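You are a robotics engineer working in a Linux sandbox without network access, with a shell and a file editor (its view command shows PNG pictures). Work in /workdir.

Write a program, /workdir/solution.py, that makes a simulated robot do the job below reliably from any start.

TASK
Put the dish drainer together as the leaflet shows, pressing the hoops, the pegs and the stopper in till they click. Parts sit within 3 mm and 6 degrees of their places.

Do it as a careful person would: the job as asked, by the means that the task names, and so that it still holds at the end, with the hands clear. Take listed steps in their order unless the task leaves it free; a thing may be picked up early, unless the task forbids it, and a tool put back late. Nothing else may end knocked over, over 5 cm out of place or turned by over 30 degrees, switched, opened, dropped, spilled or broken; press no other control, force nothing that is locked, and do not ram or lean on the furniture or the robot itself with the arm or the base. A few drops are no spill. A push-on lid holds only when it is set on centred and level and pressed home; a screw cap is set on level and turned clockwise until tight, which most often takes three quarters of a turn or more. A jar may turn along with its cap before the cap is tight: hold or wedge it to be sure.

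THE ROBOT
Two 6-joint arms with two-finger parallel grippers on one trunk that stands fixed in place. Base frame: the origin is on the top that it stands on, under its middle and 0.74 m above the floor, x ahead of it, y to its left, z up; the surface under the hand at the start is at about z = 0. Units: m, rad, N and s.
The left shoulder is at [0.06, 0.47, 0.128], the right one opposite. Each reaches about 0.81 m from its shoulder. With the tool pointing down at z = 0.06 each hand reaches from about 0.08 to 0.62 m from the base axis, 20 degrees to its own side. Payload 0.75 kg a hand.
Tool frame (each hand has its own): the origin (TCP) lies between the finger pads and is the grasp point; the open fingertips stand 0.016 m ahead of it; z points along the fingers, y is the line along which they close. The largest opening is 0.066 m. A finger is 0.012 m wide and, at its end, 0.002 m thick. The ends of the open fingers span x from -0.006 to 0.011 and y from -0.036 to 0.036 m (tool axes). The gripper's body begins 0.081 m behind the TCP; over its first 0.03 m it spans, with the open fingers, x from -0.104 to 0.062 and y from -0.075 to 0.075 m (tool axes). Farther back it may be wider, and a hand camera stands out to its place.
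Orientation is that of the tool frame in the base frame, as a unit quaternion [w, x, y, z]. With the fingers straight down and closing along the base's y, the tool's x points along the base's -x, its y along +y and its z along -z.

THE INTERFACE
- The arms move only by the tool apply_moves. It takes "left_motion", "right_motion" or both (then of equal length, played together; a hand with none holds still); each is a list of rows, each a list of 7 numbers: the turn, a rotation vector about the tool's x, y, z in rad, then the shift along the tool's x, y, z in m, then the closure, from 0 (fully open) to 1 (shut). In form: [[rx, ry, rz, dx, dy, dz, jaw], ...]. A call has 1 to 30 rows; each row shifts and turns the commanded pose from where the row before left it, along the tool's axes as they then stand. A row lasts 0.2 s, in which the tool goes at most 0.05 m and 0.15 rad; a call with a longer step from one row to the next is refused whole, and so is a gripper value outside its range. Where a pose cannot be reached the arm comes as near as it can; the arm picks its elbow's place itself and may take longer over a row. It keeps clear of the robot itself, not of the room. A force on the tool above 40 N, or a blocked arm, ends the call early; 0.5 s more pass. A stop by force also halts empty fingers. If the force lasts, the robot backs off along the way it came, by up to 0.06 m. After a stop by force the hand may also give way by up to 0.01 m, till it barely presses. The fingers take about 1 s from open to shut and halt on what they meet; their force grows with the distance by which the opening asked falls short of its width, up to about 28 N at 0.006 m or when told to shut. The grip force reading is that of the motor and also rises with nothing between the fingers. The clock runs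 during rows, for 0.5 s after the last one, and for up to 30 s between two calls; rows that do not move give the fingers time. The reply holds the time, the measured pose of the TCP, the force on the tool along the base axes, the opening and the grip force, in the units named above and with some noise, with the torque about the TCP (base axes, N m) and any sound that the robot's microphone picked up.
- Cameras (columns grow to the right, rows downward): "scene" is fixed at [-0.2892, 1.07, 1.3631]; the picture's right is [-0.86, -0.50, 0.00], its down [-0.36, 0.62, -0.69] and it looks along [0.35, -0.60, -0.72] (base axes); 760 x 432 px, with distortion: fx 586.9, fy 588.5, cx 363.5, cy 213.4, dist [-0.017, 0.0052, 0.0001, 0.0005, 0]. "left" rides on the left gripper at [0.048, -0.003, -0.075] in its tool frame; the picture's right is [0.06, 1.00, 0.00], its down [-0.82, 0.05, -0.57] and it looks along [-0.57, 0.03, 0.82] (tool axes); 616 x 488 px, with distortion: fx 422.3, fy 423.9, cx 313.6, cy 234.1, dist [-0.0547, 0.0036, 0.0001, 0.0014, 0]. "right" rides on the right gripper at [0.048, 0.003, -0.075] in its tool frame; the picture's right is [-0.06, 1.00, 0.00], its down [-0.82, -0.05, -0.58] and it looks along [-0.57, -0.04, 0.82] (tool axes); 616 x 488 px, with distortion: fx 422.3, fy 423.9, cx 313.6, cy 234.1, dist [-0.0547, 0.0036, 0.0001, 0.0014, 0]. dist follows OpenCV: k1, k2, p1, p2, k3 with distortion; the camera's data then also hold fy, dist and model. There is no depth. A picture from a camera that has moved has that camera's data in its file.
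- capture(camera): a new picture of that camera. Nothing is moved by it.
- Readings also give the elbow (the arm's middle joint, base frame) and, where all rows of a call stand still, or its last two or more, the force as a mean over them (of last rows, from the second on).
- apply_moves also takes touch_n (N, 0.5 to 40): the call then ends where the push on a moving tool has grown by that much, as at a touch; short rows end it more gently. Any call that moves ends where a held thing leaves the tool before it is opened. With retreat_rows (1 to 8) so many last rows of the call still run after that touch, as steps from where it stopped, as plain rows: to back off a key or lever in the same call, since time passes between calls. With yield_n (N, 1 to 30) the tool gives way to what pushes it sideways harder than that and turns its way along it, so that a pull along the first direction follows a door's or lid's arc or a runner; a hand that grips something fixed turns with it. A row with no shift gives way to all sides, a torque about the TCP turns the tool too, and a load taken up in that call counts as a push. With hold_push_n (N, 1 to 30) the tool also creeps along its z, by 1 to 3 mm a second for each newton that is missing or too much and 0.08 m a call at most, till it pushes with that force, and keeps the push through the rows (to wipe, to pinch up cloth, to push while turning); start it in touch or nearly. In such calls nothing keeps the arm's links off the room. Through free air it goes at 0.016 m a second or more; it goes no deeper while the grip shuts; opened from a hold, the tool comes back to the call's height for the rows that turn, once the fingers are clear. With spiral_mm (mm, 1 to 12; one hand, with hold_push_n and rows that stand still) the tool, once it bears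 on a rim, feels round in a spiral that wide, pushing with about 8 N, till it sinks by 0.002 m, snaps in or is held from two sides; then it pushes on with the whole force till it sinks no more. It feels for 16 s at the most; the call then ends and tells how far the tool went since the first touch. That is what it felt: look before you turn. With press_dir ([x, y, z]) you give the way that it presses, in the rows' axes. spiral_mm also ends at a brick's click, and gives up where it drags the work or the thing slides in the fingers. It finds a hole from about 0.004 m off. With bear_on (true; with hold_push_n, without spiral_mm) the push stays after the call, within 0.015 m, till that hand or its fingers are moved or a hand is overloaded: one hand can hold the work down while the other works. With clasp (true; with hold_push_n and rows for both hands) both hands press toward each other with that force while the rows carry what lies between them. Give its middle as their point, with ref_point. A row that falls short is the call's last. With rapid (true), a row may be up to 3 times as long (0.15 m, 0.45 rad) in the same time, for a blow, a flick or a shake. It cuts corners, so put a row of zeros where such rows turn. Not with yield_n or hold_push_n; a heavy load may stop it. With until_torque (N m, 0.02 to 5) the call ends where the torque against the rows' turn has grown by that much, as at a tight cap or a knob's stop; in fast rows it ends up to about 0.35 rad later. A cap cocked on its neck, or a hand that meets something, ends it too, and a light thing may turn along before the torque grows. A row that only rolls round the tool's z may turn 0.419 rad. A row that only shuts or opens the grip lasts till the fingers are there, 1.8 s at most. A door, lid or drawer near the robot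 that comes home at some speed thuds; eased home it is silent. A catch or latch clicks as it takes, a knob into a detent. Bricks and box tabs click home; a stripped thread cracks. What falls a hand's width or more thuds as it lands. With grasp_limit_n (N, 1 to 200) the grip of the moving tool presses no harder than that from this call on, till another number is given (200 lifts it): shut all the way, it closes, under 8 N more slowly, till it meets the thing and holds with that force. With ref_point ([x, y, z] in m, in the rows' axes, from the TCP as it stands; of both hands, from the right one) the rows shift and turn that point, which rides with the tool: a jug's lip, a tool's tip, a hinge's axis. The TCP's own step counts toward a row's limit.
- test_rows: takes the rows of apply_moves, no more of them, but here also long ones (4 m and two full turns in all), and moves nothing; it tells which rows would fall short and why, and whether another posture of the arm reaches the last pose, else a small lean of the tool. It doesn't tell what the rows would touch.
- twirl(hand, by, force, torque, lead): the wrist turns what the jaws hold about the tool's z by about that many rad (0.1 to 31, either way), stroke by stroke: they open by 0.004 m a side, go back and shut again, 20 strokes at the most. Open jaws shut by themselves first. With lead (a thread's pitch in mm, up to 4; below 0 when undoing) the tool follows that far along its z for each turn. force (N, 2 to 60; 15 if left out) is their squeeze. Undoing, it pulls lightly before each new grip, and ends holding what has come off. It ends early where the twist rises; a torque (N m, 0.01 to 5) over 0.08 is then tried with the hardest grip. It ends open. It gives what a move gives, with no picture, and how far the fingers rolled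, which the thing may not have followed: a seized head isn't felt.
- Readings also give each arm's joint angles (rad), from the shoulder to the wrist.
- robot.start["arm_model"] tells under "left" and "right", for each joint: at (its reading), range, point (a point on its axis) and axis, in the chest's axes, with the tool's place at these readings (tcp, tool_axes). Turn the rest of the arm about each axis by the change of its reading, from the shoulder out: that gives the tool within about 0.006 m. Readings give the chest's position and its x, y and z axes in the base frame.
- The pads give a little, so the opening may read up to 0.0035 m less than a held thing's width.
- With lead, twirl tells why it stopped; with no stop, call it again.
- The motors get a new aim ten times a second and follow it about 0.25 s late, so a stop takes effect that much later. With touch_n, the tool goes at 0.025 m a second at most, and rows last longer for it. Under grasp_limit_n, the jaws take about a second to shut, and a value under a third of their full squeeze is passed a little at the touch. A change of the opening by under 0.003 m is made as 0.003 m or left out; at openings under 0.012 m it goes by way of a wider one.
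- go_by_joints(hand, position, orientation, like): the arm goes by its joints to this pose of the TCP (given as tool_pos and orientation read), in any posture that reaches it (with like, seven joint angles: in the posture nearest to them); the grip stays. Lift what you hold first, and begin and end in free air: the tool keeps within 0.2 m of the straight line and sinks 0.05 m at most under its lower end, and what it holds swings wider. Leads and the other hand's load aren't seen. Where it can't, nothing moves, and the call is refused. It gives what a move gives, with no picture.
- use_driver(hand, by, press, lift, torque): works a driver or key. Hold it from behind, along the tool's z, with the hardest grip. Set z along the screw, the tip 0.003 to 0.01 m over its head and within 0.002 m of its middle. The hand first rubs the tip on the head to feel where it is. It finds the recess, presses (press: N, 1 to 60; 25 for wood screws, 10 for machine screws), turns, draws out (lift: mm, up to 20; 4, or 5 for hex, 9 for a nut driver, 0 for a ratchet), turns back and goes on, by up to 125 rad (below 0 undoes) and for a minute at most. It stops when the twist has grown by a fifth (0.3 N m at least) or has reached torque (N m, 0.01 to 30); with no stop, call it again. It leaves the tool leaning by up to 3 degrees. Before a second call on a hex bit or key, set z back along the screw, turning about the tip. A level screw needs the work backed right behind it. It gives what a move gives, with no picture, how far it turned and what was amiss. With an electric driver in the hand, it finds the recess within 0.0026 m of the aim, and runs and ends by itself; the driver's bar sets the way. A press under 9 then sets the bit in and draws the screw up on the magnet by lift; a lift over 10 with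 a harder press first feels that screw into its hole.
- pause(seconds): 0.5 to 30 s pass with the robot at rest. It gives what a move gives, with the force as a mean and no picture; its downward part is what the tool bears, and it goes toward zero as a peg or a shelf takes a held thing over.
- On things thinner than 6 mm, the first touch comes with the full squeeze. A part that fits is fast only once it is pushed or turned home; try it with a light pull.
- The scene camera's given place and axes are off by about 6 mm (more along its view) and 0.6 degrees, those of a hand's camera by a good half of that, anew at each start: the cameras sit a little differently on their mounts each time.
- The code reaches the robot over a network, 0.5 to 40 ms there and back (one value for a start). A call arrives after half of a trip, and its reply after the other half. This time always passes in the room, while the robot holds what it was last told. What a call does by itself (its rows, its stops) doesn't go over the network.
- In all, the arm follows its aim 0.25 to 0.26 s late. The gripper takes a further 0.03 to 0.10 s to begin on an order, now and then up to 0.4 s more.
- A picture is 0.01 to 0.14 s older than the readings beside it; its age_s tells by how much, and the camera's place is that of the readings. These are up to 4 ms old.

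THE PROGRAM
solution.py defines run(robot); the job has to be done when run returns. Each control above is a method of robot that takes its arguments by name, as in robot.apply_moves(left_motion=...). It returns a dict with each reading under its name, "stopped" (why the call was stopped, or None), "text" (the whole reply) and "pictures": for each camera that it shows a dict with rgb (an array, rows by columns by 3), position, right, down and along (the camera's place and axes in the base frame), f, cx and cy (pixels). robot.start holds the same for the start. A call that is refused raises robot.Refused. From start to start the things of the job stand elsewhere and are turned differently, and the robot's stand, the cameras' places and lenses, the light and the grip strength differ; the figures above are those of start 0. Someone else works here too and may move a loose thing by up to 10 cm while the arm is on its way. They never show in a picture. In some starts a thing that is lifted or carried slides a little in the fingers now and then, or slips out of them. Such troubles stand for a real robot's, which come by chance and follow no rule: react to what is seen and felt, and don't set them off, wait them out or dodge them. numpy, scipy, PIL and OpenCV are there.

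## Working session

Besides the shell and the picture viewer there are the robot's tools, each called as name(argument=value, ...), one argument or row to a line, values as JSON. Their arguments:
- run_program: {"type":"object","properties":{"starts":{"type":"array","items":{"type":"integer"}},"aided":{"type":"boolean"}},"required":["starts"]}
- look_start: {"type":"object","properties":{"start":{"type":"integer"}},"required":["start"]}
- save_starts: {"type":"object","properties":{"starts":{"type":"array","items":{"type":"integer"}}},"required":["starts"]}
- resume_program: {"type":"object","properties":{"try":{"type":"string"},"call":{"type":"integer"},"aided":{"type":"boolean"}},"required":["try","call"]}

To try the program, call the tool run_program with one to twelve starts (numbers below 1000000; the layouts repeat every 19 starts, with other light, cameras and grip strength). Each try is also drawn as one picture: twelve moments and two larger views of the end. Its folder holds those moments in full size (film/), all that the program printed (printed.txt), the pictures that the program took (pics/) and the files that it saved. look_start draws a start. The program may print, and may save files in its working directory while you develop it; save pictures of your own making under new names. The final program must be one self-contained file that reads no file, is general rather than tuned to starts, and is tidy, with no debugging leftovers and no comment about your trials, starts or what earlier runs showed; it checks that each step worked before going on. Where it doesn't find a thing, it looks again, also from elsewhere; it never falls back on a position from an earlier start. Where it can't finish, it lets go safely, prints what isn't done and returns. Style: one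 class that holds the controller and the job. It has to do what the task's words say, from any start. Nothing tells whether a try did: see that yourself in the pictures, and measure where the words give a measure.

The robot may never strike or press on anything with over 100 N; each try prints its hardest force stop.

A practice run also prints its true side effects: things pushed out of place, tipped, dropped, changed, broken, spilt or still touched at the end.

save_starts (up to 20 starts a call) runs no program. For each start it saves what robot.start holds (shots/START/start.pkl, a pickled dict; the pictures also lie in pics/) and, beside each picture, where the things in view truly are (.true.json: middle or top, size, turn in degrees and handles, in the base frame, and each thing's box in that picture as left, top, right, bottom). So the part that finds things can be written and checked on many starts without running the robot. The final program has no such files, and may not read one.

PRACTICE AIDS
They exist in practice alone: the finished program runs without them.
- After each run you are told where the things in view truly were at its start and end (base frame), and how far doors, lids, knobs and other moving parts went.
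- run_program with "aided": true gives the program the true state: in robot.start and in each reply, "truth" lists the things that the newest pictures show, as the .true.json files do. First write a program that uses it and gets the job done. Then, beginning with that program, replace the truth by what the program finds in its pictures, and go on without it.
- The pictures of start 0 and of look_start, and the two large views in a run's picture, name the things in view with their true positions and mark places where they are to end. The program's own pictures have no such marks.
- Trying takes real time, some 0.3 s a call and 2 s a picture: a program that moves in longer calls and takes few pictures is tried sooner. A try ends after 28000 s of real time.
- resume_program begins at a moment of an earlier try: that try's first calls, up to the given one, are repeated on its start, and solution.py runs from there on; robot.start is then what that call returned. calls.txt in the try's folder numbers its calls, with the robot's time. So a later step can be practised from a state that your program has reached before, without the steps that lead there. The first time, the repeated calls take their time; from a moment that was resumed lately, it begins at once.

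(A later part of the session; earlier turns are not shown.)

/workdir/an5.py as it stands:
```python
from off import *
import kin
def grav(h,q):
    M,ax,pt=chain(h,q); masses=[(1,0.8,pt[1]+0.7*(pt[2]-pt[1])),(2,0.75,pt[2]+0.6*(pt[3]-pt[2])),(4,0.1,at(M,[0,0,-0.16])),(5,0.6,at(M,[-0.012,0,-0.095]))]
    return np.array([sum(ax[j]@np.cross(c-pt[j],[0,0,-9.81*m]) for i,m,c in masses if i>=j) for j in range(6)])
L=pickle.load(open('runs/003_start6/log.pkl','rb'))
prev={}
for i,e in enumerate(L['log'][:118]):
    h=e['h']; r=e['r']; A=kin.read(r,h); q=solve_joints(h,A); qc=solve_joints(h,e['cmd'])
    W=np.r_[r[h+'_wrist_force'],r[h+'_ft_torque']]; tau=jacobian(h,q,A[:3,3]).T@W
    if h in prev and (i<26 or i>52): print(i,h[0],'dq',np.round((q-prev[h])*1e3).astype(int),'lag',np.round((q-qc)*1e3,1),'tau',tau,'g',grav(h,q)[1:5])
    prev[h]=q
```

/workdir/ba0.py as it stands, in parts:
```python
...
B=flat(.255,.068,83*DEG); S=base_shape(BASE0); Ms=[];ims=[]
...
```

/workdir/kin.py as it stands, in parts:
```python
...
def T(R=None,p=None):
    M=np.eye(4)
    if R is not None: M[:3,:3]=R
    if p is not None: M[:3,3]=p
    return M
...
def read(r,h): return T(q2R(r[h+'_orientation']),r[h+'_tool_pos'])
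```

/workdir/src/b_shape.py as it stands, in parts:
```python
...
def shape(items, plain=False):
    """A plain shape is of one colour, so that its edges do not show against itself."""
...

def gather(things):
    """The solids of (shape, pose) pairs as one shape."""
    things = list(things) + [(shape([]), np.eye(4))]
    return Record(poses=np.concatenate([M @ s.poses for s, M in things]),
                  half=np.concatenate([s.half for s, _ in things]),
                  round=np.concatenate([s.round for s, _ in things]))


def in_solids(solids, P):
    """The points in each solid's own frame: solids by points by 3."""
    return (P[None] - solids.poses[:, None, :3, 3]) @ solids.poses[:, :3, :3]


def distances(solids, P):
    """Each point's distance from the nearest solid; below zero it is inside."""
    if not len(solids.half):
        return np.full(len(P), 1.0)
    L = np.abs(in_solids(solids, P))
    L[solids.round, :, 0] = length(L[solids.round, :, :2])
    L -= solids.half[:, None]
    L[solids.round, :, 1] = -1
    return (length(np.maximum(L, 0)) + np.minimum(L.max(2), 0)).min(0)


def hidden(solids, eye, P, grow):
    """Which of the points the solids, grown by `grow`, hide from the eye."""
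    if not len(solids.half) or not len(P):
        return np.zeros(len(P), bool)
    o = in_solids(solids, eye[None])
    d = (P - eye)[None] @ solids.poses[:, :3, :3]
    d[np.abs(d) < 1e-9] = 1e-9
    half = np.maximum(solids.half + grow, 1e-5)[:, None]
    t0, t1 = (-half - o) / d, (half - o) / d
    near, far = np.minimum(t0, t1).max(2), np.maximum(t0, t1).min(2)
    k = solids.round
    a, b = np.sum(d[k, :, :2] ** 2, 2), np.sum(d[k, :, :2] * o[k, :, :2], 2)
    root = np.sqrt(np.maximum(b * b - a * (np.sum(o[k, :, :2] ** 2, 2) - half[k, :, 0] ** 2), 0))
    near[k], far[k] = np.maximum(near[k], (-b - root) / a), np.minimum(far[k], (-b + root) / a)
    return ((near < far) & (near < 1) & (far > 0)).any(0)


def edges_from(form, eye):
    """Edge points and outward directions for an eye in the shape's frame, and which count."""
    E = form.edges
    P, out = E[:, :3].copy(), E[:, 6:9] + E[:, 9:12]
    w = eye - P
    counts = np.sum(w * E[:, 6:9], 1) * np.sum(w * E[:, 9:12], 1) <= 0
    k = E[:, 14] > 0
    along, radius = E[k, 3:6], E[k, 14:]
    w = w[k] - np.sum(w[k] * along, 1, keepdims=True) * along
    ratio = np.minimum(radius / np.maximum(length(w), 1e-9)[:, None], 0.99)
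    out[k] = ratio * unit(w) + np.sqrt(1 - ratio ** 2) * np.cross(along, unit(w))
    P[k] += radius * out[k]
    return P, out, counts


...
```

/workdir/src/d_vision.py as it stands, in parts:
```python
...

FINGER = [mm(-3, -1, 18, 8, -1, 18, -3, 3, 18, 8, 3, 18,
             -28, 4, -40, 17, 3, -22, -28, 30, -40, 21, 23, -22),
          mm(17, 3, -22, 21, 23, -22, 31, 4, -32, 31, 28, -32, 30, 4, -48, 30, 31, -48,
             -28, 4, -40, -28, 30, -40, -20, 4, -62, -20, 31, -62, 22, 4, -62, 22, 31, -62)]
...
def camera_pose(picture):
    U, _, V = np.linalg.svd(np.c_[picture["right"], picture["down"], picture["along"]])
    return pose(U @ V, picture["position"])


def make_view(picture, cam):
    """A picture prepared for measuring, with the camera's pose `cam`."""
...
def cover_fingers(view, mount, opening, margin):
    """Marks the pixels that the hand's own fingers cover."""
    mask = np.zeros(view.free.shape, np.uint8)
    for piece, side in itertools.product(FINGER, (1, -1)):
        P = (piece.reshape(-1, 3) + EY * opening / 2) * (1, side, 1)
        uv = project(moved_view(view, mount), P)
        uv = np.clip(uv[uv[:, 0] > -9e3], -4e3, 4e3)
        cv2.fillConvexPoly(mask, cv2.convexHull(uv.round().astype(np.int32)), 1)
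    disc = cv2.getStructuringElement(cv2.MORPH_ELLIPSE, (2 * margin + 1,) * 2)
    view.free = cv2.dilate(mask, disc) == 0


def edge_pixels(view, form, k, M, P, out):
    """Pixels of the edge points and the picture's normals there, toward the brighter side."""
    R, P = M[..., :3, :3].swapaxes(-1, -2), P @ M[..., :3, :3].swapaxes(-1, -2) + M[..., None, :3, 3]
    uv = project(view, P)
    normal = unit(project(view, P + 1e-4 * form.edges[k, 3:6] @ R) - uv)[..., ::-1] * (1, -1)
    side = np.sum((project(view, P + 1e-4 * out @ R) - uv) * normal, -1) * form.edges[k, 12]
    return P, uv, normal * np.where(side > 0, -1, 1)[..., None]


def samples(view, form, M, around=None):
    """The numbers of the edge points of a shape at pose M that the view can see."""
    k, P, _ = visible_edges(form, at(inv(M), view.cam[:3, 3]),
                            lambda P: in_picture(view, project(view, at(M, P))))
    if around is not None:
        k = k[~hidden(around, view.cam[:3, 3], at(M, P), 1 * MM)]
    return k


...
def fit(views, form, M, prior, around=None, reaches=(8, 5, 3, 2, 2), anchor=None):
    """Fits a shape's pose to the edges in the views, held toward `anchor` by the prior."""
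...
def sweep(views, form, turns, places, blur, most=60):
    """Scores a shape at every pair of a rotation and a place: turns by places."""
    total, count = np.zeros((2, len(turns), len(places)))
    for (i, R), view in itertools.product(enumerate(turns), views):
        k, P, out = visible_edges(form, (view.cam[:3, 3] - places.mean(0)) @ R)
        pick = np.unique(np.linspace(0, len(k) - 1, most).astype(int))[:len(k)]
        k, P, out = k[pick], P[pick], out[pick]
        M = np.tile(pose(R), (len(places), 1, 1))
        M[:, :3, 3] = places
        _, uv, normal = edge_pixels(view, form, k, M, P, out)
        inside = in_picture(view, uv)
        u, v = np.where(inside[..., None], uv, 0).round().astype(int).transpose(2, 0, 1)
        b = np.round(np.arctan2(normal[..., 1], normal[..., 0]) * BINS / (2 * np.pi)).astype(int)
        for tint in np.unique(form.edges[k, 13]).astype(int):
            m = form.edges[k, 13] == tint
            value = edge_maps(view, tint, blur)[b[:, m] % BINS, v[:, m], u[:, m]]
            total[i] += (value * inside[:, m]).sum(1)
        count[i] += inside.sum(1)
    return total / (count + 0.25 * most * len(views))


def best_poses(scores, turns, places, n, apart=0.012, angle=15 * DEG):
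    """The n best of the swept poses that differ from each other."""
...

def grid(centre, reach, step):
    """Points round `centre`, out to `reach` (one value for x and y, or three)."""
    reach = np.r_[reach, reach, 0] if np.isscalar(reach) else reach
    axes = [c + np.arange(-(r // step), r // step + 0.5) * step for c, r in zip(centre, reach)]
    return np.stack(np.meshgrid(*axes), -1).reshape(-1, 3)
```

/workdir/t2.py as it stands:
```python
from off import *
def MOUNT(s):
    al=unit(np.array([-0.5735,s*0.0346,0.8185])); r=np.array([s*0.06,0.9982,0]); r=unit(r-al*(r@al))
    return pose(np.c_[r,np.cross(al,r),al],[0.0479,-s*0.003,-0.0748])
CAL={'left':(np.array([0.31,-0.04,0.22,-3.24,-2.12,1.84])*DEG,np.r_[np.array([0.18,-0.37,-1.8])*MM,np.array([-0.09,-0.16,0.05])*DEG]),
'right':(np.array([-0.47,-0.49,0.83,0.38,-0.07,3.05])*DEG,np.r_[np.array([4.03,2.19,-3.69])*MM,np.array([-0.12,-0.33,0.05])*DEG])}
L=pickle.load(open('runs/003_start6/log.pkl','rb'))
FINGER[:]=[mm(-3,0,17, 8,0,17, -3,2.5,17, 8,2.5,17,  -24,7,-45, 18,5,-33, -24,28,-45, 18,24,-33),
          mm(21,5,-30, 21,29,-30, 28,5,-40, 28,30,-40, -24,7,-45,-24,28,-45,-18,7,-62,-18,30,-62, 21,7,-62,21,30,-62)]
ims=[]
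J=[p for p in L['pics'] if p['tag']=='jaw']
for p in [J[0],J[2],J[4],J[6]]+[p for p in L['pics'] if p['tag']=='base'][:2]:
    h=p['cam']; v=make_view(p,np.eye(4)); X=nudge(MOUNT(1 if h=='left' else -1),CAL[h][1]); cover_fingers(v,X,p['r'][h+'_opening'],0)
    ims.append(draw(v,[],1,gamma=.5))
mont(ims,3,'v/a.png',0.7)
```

View /workdir/v/a.png

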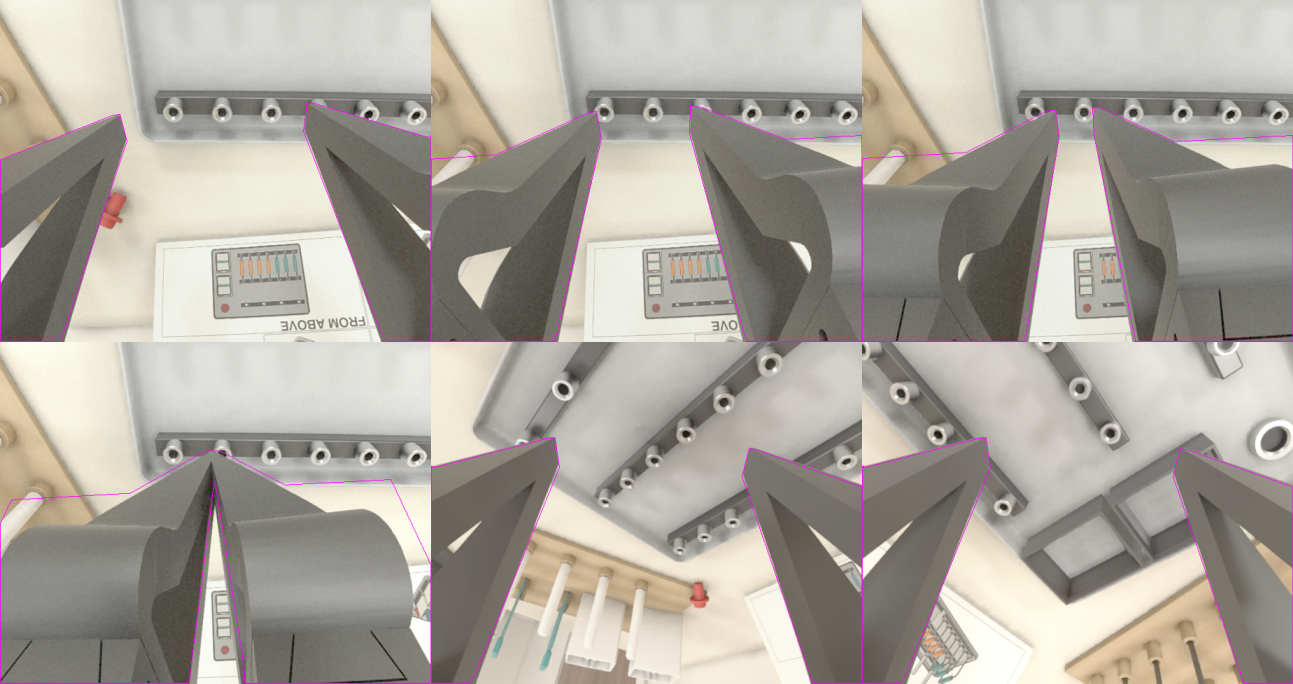

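```bash
cd /workdir && mkdir -p old && mv an1.py an2.py an3.py an4.py an5.py an6.py ba.py ba0.py ba1.py fit0.py cam.py dev.py exp1.py t1.py t2.py Ms.pkl Ms2.pkl old/ && cp -r src old/src0 && cat > src/a_geo.py <<'E'
"""Assembles the dish drainer with two arms and their hand cameras."""

import itertools
from types import SimpleNamespace as Record

import cv2
import numpy as np
from scipy.optimize import least_squares
from scipy.spatial.distance import cdist
from scipy.spatial.transform import Rotation

MM = 1e-3
DEG = np.pi / 180
EX, EY, EZ = np.eye(3)
DOWN = np.diag([-1.0, 1.0, -1.0])
HANDS = ("left", "right")


# ------------------------------------------------------------------ geometry
# Poses are 4 x 4 matrices. Most helpers also take stacks of them.

def mm(*values):
    return np.array(values, float) * MM


def length(v):
    return np.linalg.norm(v, axis=-1)


def unit(v):
    return v / np.maximum(length(v), 1e-12)[..., None]


def rot(v):
    """Rotation matrix of a rotation vector."""
    return Rotation.from_rotvec(v).as_matrix()


def rotvec(R):
    return Rotation.from_matrix(R).as_rotvec()


def about(axis, angle):
    """Rotation matrix of a turn about axis 0, 1 or 2."""
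    i, j = (axis + 1) % 3, (axis + 2) % 3
    R = np.zeros(np.shape(angle) + (3, 3))
    R[..., axis, axis] = 1
    R[..., i, i] = R[..., j, j] = np.cos(angle)
    R[..., j, i] = np.sin(angle)
    R[..., i, j] = -R[..., j, i]
    return R


def pose(R=np.eye(3), p=(0, 0, 0)):
    M = np.zeros(np.broadcast_shapes(np.shape(R)[:-2], np.shape(p)[:-1]) + (4, 4))
    M[..., :3, :3], M[..., :3, 3], M[..., 3, 3] = R, p, 1
    return M


def shift(p):
    return pose(p=p)


def upright(x, y, z, yaw):
    return pose(about(2, yaw), (x, y, z))


def inv(M):
    R = M[..., :3, :3].swapaxes(-1, -2)
    return pose(R, -(R @ M[..., :3, 3:])[..., 0])


def at(M, P):
    """Where a point, or a list of points, given in the frame M lies."""
    if np.ndim(P) == 1:
        return M[..., :3, :3] @ P + M[..., :3, 3]
    return P @ M[..., :3, :3].swapaxes(-1, -2) + M[..., None, :3, 3]


def yaw_of(M):
    return np.arctan2(M[1, 0] - M[0, 1], M[0, 0] + M[1, 1])


def angle_between(a, b):
    return np.arccos(np.clip(np.sum(a * b, -1), -1, 1))


def wrap(a, period=2 * np.pi):
    return (a + period / 2) % period - period / 2


def nudge(M, d):
    """M moved by d[:3] and turned about its own origin by d[3:], both in the outer axes."""
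    return pose(rot(d[..., 3:]) @ M[..., :3, :3], M[..., :3, 3] + d[..., :3])


def gap(A, B):
    """The nudge that takes B to A."""
    turn = rotvec(A[..., :3, :3] @ B[..., :3, :3].swapaxes(-1, -2))
    return np.concatenate([A[..., :3, 3] - B[..., :3, 3], turn], -1)


def turn_onto(a, b):
    """The smallest rotation that takes direction a to direction b."""
    c = np.cross(a, b)
    axis = unit(c) if length(c) > 1e-9 else unit(np.cross(a, (0.6, 0.64, 0.48)))
    return rot(axis * np.arctan2(length(c), np.dot(a, b)))


def stiffness(position, angle):
    """Information matrix of a pose with these spreads (m and rad; one value or three)."""
    return np.diag(np.r_[np.ones(3) * position, np.ones(3) * angle] ** -2.0)


def grid(centre, reach, step):
    """Points round `centre`, out to `reach` (one value for x and y, or three)."""
    reach = np.r_[reach, reach, 0] if np.isscalar(reach) else reach
    axes = [c + np.arange(-(r // step), r // step + 0.5) * step for c, r in zip(centre, reach)]
    return np.stack(np.meshgrid(*axes), -1).reshape(-1, 3)


# ------------------------------------------------------------------ the arms

SHOULDER = {"left": np.array([0.06, 0.47, 0.128]), "right": np.array([0.06, -0.47, 0.128])}
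UPPER_ARM, FOREARM, WRIST = np.array([0.06, 0.0, 0.3]), 0.3, 0.1997
JOINT_LOW = np.array([-2.3, -1.3, 0.42, -2.3, 0.3, -2.86])
JOINT_HIGH = np.array([2.3, 1.12, 2.7, 2.3, 2.08, 2.86])
JOINT_SWEEP = np.array([0.45, 0.45, 0.35, 0.2, 0.22, 0.1])
OPEN = 0.066

# Balls (x, y, z, radius) in the tool's frame that fill a finger of the shut hand, and its body.
FINGER_BALLS = mm(-1, 1.5, 15, 2.2, 2.5, 1.5, 15, 2.2, 6, 1.5, 15, 2.2,
                  -3, 3.3, 9, 3, 2.5, 3.3, 9, 3, 8, 3.3, 9, 3,
                  -5, 5.5, 1, 4.5, 2.5, 5.5, 1, 4.5, 10, 5.5, 1, 4.5,
                  -7, 9, -9, 6.5, 2, 9, -9, 6.5, 11, 9, -9, 6.5,
                  -9, 13, -22, 9.5, 2, 13, -22, 9.5, 12, 13, -22, 9.5,
                  -13, 18, -39, 13, 2, 18, -39, 13, 16, 18, -39, 13,
                  -7, 18, -59, 14, 9, 18, -59, 14).reshape(-1, 4)
BODY_BALLS = np.vstack(
    [mm(x, y, -86, 16) for x in (-12, 12) for y in range(-62, 63, 25)]
    + [mm(52, 0, -82, 14), mm(36, 0, -94, 15), mm(-80, 9, -114, 28), mm(-80, -9, -114, 28),
       mm(-42, 0, -115, 25), mm(0, 0, -122, 34), mm(0, 0, -160, 42)])


def chain(hand, q):
    """The tool's pose, the six joint axes and a point on each."""
    waist = about(2, q[..., 0])
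    elbow = SHOULDER[hand] + waist @ about(1, q[..., 1]) @ UPPER_ARM
    fore = waist @ about(1, q[..., 1] + q[..., 2])
    wrist = elbow + FOREARM * fore[..., 2]
    bent = fore @ about(2, q[..., 3]) @ about(1, q[..., 4])
    axes = [waist[..., 2], waist[..., 1], waist[..., 1], fore[..., 2], bent[..., 1], bent[..., 2]]
    spots = [SHOULDER[hand] + 0 * elbow] * 2 + [elbow] + [wrist] * 3
    tool = pose(bent @ about(2, q[..., 5]), wrist + WRIST * bent[..., 2])
    return tool, np.stack(axes, -2), np.stack(spots, -2)


def tool_at(hand, q):
    return chain(hand, q)[0]


def jacobian(hand, q, point):
    """Nudge of a frame at `point` that rides on the tool, for each joint's turn."""
    _, axes, spots = chain(hand, q)
    return np.c_[np.cross(axes, point - spots), axes].T


def solve_joints(hand, M):
    """Joint angles for a tool pose; the arm is stretched toward a pose beyond its reach."""
    w = M[..., :3, 3] - WRIST * M[..., :3, 2] - SHOULDER[hand]
    upper, crank = length(UPPER_ARM), np.arctan2(UPPER_ARM[0], UPPER_ARM[2])
    cosine = (length(w) ** 2 - upper ** 2 - FOREARM ** 2) / (2 * upper * FOREARM)
    bend = np.arccos(np.clip(cosine, -1, 1))
    waist = np.arctan2(w[..., 1], w[..., 0])
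    lean = (np.arctan2(length(w[..., :2]), w[..., 2]) - crank
            - np.arctan2(FOREARM * np.sin(bend), upper + FOREARM * np.cos(bend)))
    W = about(1, -lean - bend - crank) @ about(2, -waist) @ M[..., :3, :3]
    return np.stack([waist, lean, bend + crank, np.arctan2(W[..., 1, 2], W[..., 0, 2]),
                     np.arccos(np.clip(W[..., 2, 2], -1, 1)),
                     np.arctan2(W[..., 2, 1], -W[..., 2, 0])], -1)


def joint_room(q):
    """How far the joints are from their limits; below zero they are beyond."""
    return np.minimum(q - JOINT_LOW, JOINT_HIGH - q).min(-1)


def joint_distance(a, b):
    """Roughly how far the hand travels between two postures."""
    return length((a - b) * JOINT_SWEEP)


def placed(M, balls):
    """Balls given in the frame M."""
    P = at(M, balls[:, :3])
    return np.concatenate([P, np.broadcast_to(balls[:, 3:], P.shape[:-1] + (1,))], -1)


def hand_balls(opening):
    finger = FINGER_BALLS + (0, opening / 2, 0, 0)
    return np.vstack([finger, finger * (1, -1, 1, 1), BODY_BALLS])


def link_balls(hand, q):
    """Balls that fill the forearm, from the wrist back, and the upper arm."""
    spots = chain(hand, q)[2]
    shoulder, elbow, wrist = (spots[..., k:k + 1, :] for k in (1, 2, 3))
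    t = np.linspace(0, 1, 8)[:, None]
    P = np.concatenate([wrist + t * (elbow - wrist), elbow + t[1:5] * (shoulder - elbow)], -2)
    radius = mm(42, 36, 34, 34, 36, 36, 38, 48, 45, 42, 42, 42)[:, None]
    return np.concatenate([P, np.broadcast_to(radius, P.shape[:-1] + (1,))], -1)


def ball_gaps(A, B):
    """For each ball of A, the gap to the nearest ball of B."""
    flat = A.reshape(-1, 4)
    return ((cdist(flat[:, :3], B[:, :3]) - B[:, 3]).min(1) - flat[:, 3]).reshape(A.shape[:-1])
E
python3 - <<'E'
s=open('/workdir/src/b_shape.py').read()
a=s.index('def in_solids'); b=s.index('def hidden')
s=s[:a]+'''def in_solids(solids, P):
    """The points in each solid's own frame: solids by points by 3."""
    return (P[None] - solids.poses[:, None, :3, 3]) @ solids.poses[:, :3, :3]


def solid_gaps(solids, balls, most=0.05):
    """For each ball, the gap to the nearest solid, or `most` if it is wider."""
    flat = balls.reshape(-1, 4)
    gaps = np.full(len(flat), most)
    near = cdist(solids.poses[:, :3, 3], flat[:, :3]) - flat[:, 3]
    s, b = np.nonzero(near < length(solids.half)[:, None] + most)
    L = np.abs(np.einsum("ni,nij->nj", flat[b, :3] - solids.poses[s, :3, 3],
                         solids.poses[s, :3, :3]))
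    k = solids.round[s]
    L[k, 0] = np.hypot(L[k, 0], L[k, 1])
    L -= solids.half[s]
    L[k, 1] = -1
    np.minimum.at(gaps, b, length(np.maximum(L, 0)) + np.minimum(L.max(1), 0) - flat[b, 3])
    return gaps.reshape(balls.shape[:-1])


'''+s[b:]
s=s.replace('''def edges_from(form, eye):''','''def behind_balls(balls, eye, P):
    """Which of the points the balls hide from the eye."""
    far, centre = length(P - eye), balls[:, :3] - eye
    along = unit(P - eye) @ centre.T
    inside = np.sum(centre ** 2, 1) - along ** 2 < balls[:, 3] ** 2
    return (inside & (along > 0) & (along < far[:, None] + balls[:, 3])).any(1)


def edges_from(form, eye):''')
s=s.replace('''def gather(things):
    """The solids of (shape, pose) pairs as one shape."""''','''def gather(things, balls=np.zeros((0, 4))):
    """The solids of (shape, pose) pairs, and some balls, as one obstacle."""''').replace('''round=np.concatenate([s.round for s, _ in things]))''','''round=np.concatenate([s.round for s, _ in things]), balls=balls)''')
open('/workdir/src/b_shape.py','w').write(s)
s=open('/workdir/src/d_vision.py').read()
a=s.index('FINGER = '); b=s.index('BINS = ')
s=s[:a]+'''FINGER_HULLS = [mm(-3, 0, 17, 8, 0, 17, -3, 2.5, 17, 8, 2.5, 17,
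                   -24, 7, -45, 18, 5, -33, -24, 28, -45, 18, 24, -33),
                mm(18, 5, -31, 18, 29, -31, 25, 5, -41, 25, 30, -41, -24, 7, -45, -24, 28, -45,
                   -18, 7, -62, -18, 30, -62, 21, 7, -62, 21, 30, -62)]
'''+s[b:]
s=s.replace('product(FINGER, ','product(FINGER_HULLS, ')
s=s[:s.index('\n\ndef grid(')]
s=s.replace('''        k = k[~hidden(around, view.cam[:3, 3], at(M, P), 1 * MM)]
''','''        eye, P = view.cam[:3, 3], at(M, P)
        k = k[~hidden(around, eye, P, 0.5 * MM) & ~behind_balls(around.balls, eye, P)]
''')
s=s.replace('''    R, P = M[..., :3, :3].swapaxes(-1, -2), P @ M[..., :3, :3].swapaxes(-1, -2) + M[..., None, :3, 3]
''','''    R, P = M[..., :3, :3].swapaxes(-1, -2), at(M, P)
''')
s=s.replace('''        M = np.tile(pose(R), (len(places), 1, 1))
        M[:, :3, 3] = places
        _, uv, normal = edge_pixels(view, form, k, M, P, out)''','''        _, uv, normal = edge_pixels(view, form, k, pose(R, places), P, out)''')
open('/workdir/src/d_vision.py','w').write(s)
E
cat > t3.py <<'E'
from off import *
L=pickle.load(open('runs/003_start6/log.pkl','rb'))
def MOUNT(s):
    al=unit(np.array([-0.5735,s*0.0346,0.8185])); r=np.array([s*0.06,0.9982,0]); r=unit(r-al*(r@al))
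    return pose(np.c_[r,np.cross(al,r),al],[0.0479,-s*0.003,-0.0748])
def glob_find(v):
    turns=about(2,np.arange(0,360,5)*DEG); places=grid((0.32,0.04,0),(0.14,0.11,0),0.008)
    t=time.time(); sc=sweep([v],BASE,turns,places,9,120); t1=time.time()-t
    out=[]
    for M in best_poses(sc,turns,places,6,0.02,10*DEG):
        f=fit([v],BASE,M,stiffness((.03,.03,.015),.06),reaches=(14,14,10,8,5,3,2,2)); out.append(f)
    return out,t1,time.time()-t
for s in range(19):
    S=pickle.load(open(f'shots/{s}/start.pkl','rb')); T=[t for t in pickle.load(open('truth19.pkl','rb'))[s] if 'base' in t['name']][0]
    for h in HANDS:
        p=S['pictures'][h]; v=make_view(p,camera_pose(p)); cover_fingers(v,MOUNT(1 if h=='left' else -1),.066,12)
        out,t1,t2=glob_find(v); B=upright(*T['centre'][:2],0,T['yaw']*DEG); k=int(np.argmax([f.hits for f in out])); f=out[k]
        print(s,h,k,[(f.hits,round(float(f.share),2)) for f in out],gap(f.pose,B)*np.r_[1e3,1e3,1e3,57,57,57],'%.1f %.1f'%(t1,t2))
E
python3 t3.py
```

```text
0 left 0 [(349, 0.92), (209, 0.41), (210, 0.67), (224, 0.52), (150, 0.59), (178, 0.57)] [ 12.06 -22.62   9.29  -3.59  -3.07   2.49] 2.7 2.9
0 right 0 [(171, 0.7), (84, 0.23), (75, 0.21), (91, 0.24), (120, 0.38), (102, 0.4)] [ 13.18 -14.45  -6.36  -2.29  -1.34  -1.35] 2.5 2.6
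1 left 1 [(226, 0.88), (229, 0.66), (218, 0.65), (209, 0.75), (113, 0.3), (89, 0.26)] [104.26 -21.75  -1.81  -3.1    1.82   2.95] 2.4 2.6
1 right 1 [(158, 0.67), (177, 0.96), (148, 0.52), (63, 0.18), (89, 0.81), (87, 0.86)] [ 9.65  8.6   9.12  1.32  0.93 -3.84] 2.4 2.6
2 left 0 [(255, 0.81), (111, 0.18), (124, 0.27), (124, 0.21), (146, 0.38), (148, 0.22)] [10.33  9.   -2.02  1.49 -1.86  1.42] 2.5 2.7
2 right 1 [(66, 0.23), (77, 0.75), (68, 0.2), (37, 0.14), (49, 0.17), (20, 0.12)] [-0.53  0.43  3.05 -0.97  1.33 -3.91] 2.4 2.6
3 left 0 [(379, 0.92), (215, 0.51), (206, 0.36), (204, 0.72), (166, 0.51), (237, 0.6)] [ 1.39 21.25 -0.73  3.65 -1.54 -3.5 ] 2.4 2.6
3 right 0 [(134, 0.69), (90, 0.42), (83, 0.19), (95, 0.27), (95, 0.33), (90, 0.36)] [13.47  7.9   9.37  1.76 -1.13 -1.74] 2.4 2.6
4 left 0 [(388, 0.88), (242, 0.45), (208, 0.61), (248, 0.51), (216, 0.6), (163, 0.27)] [ 9.03 22.7  -9.36  3.19 -0.65  0.02] 2.5 2.7
4 right 0 [(424, 0.85), (185, 0.77), (278, 0.44), (126, 0.37), (197, 0.57), (192, 0.64)] [ 16.06 -23.97  -5.81  -2.04   0.36  -2.91] 2.5 2.7
5 left 0 [(374, 0.88), (220, 0.47), (177, 0.52), (224, 0.6), (192, 0.38), (99, 0.37)] [  8.89 -13.32   3.78  -1.65  -1.9    0.  ] 2.5 2.7
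5 right 0 [(193, 0.75), (125, 0.35), (91, 0.35), (94, 0.45), (119, 0.37), (121, 0.37)] [17.46  2.35  5.36  1.25 -2.27 -4.81] 2.5 2.6
6 left 0 [(245, 0.85), (206, 0.52), (170, 0.66), (168, 0.52), (202, 0.63), (167, 0.63)] [10.88 20.3  -8.92  3.52 -1.35  0.97] 2.4 2.6
6 right 0 [(158, 0.89), (141, 0.67), (145, 0.59), (85, 0.75), (96, 0.29), (121, 0.85)] [-7.97 -2.99 -3.1   0.32  0.    3.21] 2.4 2.5
7 left 0 [(211, 0.88), (137, 0.52), (98, 0.34), (97, 0.41), (72, 0.21), (109, 0.29)] [ 7.56  3.67  0.46  0.55 -1.94 -1.93] 2.4 2.6
7 right 5 [(87, 0.81), (66, 0.35), (67, 0.13), (52, 0.13), (78, 0.16), (92, 0.16)] [ 162.72 -122.33   -1.25    1.5     1.6   148.05] 2.4 2.6
8 left 0 [(372, 0.92), (224, 0.52), (232, 0.52), (201, 0.6), (211, 0.56), (195, 0.4)] [ 7.24  2.11 -3.35  1.17 -1.14 -1.83] 2.5 2.7
8 right 0 [(214, 0.81), (79, 0.24), (78, 0.19), (95, 0.18), (66, 0.36), (102, 0.41)] [  7.93  -4.32 -10.13  -1.45  -3.49   3.09] 2.5 2.6
9 left 0 [(340, 0.88), (157, 0.54), (219, 0.47), (197, 0.59), (222, 0.46), (154, 0.23)] [-12.98  -7.93   2.08  -1.44   0.57  -2.2 ] 2.5 2.7
9 right 0 [(194, 0.78), (92, 0.29), (113, 0.31), (113, 0.29), (84, 0.37), (115, 0.19)] [-14.28  11.33   5.71   2.8    1.92   1.05] 2.5 2.7
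10 left 0 [(281, 0.86), (159, 0.64), (200, 0.51), (204, 0.51), (95, 0.22), (190, 0.66)] [-4.18  2.65  2.54 -0.24  0.57 -0.98] 2.4 2.6
10 right 0 [(446, 0.91), (322, 0.61), (308, 0.52), (234, 0.64), (274, 0.66), (319, 0.49)] [14.01 -5.42  4.18 -0.85 -1.58 -3.27] 2.4 2.6
11 left 0 [(430, 0.93), (305, 0.58), (292, 0.49), (250, 0.65), (167, 0.51), (177, 0.56)] [ 5.24 10.11 -4.06  1.45  0.    0.16] 2.4 2.6
11 right 0 [(161, 0.74), (56, 0.13), (84, 0.2), (84, 0.51), (83, 0.4), (79, 0.24)] [-5.71  6.13 -0.33  1.53  1.51 -0.02] 2.4 2.6
12 left 0 [(226, 0.79), (114, 0.53), (102, 0.28), (98, 0.71), (124, 0.35), (115, 0.22)] [ 1.35  1.02  7.47 -0.54 -1.02  1.02] 2.5 2.7
12 right 0 [(123, 0.81), (118, 0.41), (76, 0.25), (73, 0.17), (80, 0.24), (87, 0.32)] [ 8.1   4.38  4.23  0.69 -0.8  -1.13] 2.4 2.6
13 left 0 [(350, 0.91), (204, 0.65), (146, 0.67), (245, 0.53), (242, 0.67), (207, 0.4)] [-0.73 -7.23 -3.29  0.72 -2.91 -5.4 ] 2.5 2.6
13 right 0 [(194, 0.73), (90, 0.35), (106, 0.26), (91, 0.2), (94, 0.17), (112, 0.3)] [13.4   6.26  7.78  2.92 -1.52 -2.78] 2.4 2.6
14 left 0 [(259, 0.9), (164, 0.72), (200, 0.61), (128, 0.76), (164, 0.44), (156, 0.53)] [-5.85 -4.34 -3.97 -0.1  -0.75 -3.9 ] 2.5 2.6
14 right 0 [(192, 0.74), (132, 0.34), (65, 0.33), (113, 0.53), (32, 0.21), (136, 0.38)] [20.62 -4.6   4.99 -1.08 -3.72 -0.72] 2.6 2.7
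15 left 0 [(285, 0.89), (111, 0.26), (164, 0.47), (87, 0.26), (171, 0.39), (148, 0.34)] [-5.9  -7.37 10.65 -1.72 -2.49 -4.42] 2.5 2.7
15 right 0 [(181, 0.79), (106, 0.33), (92, 0.28), (77, 0.2), (77, 0.25), (65, 0.16)] [ -2.95 -13.64 -16.74  -2.38  -0.62   3.5 ] 2.4 2.5
16 left 0 [(220, 0.89), (117, 0.38), (119, 0.34), (78, 0.22), (82, 0.13), (87, 0.32)] [ -6.73 -13.27   3.73  -2.08  -0.42  -2.87] 2.5 2.7
16 right 0 [(238, 0.88), (100, 0.2), (134, 0.36), (170, 0.68), (198, 0.53), (104, 0.66)] [-5.96 -3.9   0.67 -0.99 -0.74  2.9 ] 2.5 2.7
17 left 0 [(590, 0.88), (393, 0.59), (333, 0.49), (347, 0.6), (340, 0.67), (284, 0.59)] [-5.59 13.97  1.09  0.65  1.56  3.49] 2.5 2.7
17 right 0 [(147, 0.77), (71, 0.2), (65, 0.25), (57, 0.24), (101, 0.18), (90, 0.17)] [-16.68   5.17  11.27   2.52   2.09   1.34] 2.4 2.6
18 left 0 [(210, 0.86), (208, 0.56), (186, 0.6), (145, 0.7), (210, 0.47), (101, 0.41)] [ 0.87 -7.65  4.81 -1.23 -0.33  2.39] 2.5 2.7
18 right 2 [(113, 0.38), (111, 0.36), (209, 0.89), (135, 0.53), (139, 0.46), (127, 0.3)] [ -4.23 -20.27  -6.63  -2.24   1.24   2.67] 2.5 2.7
```

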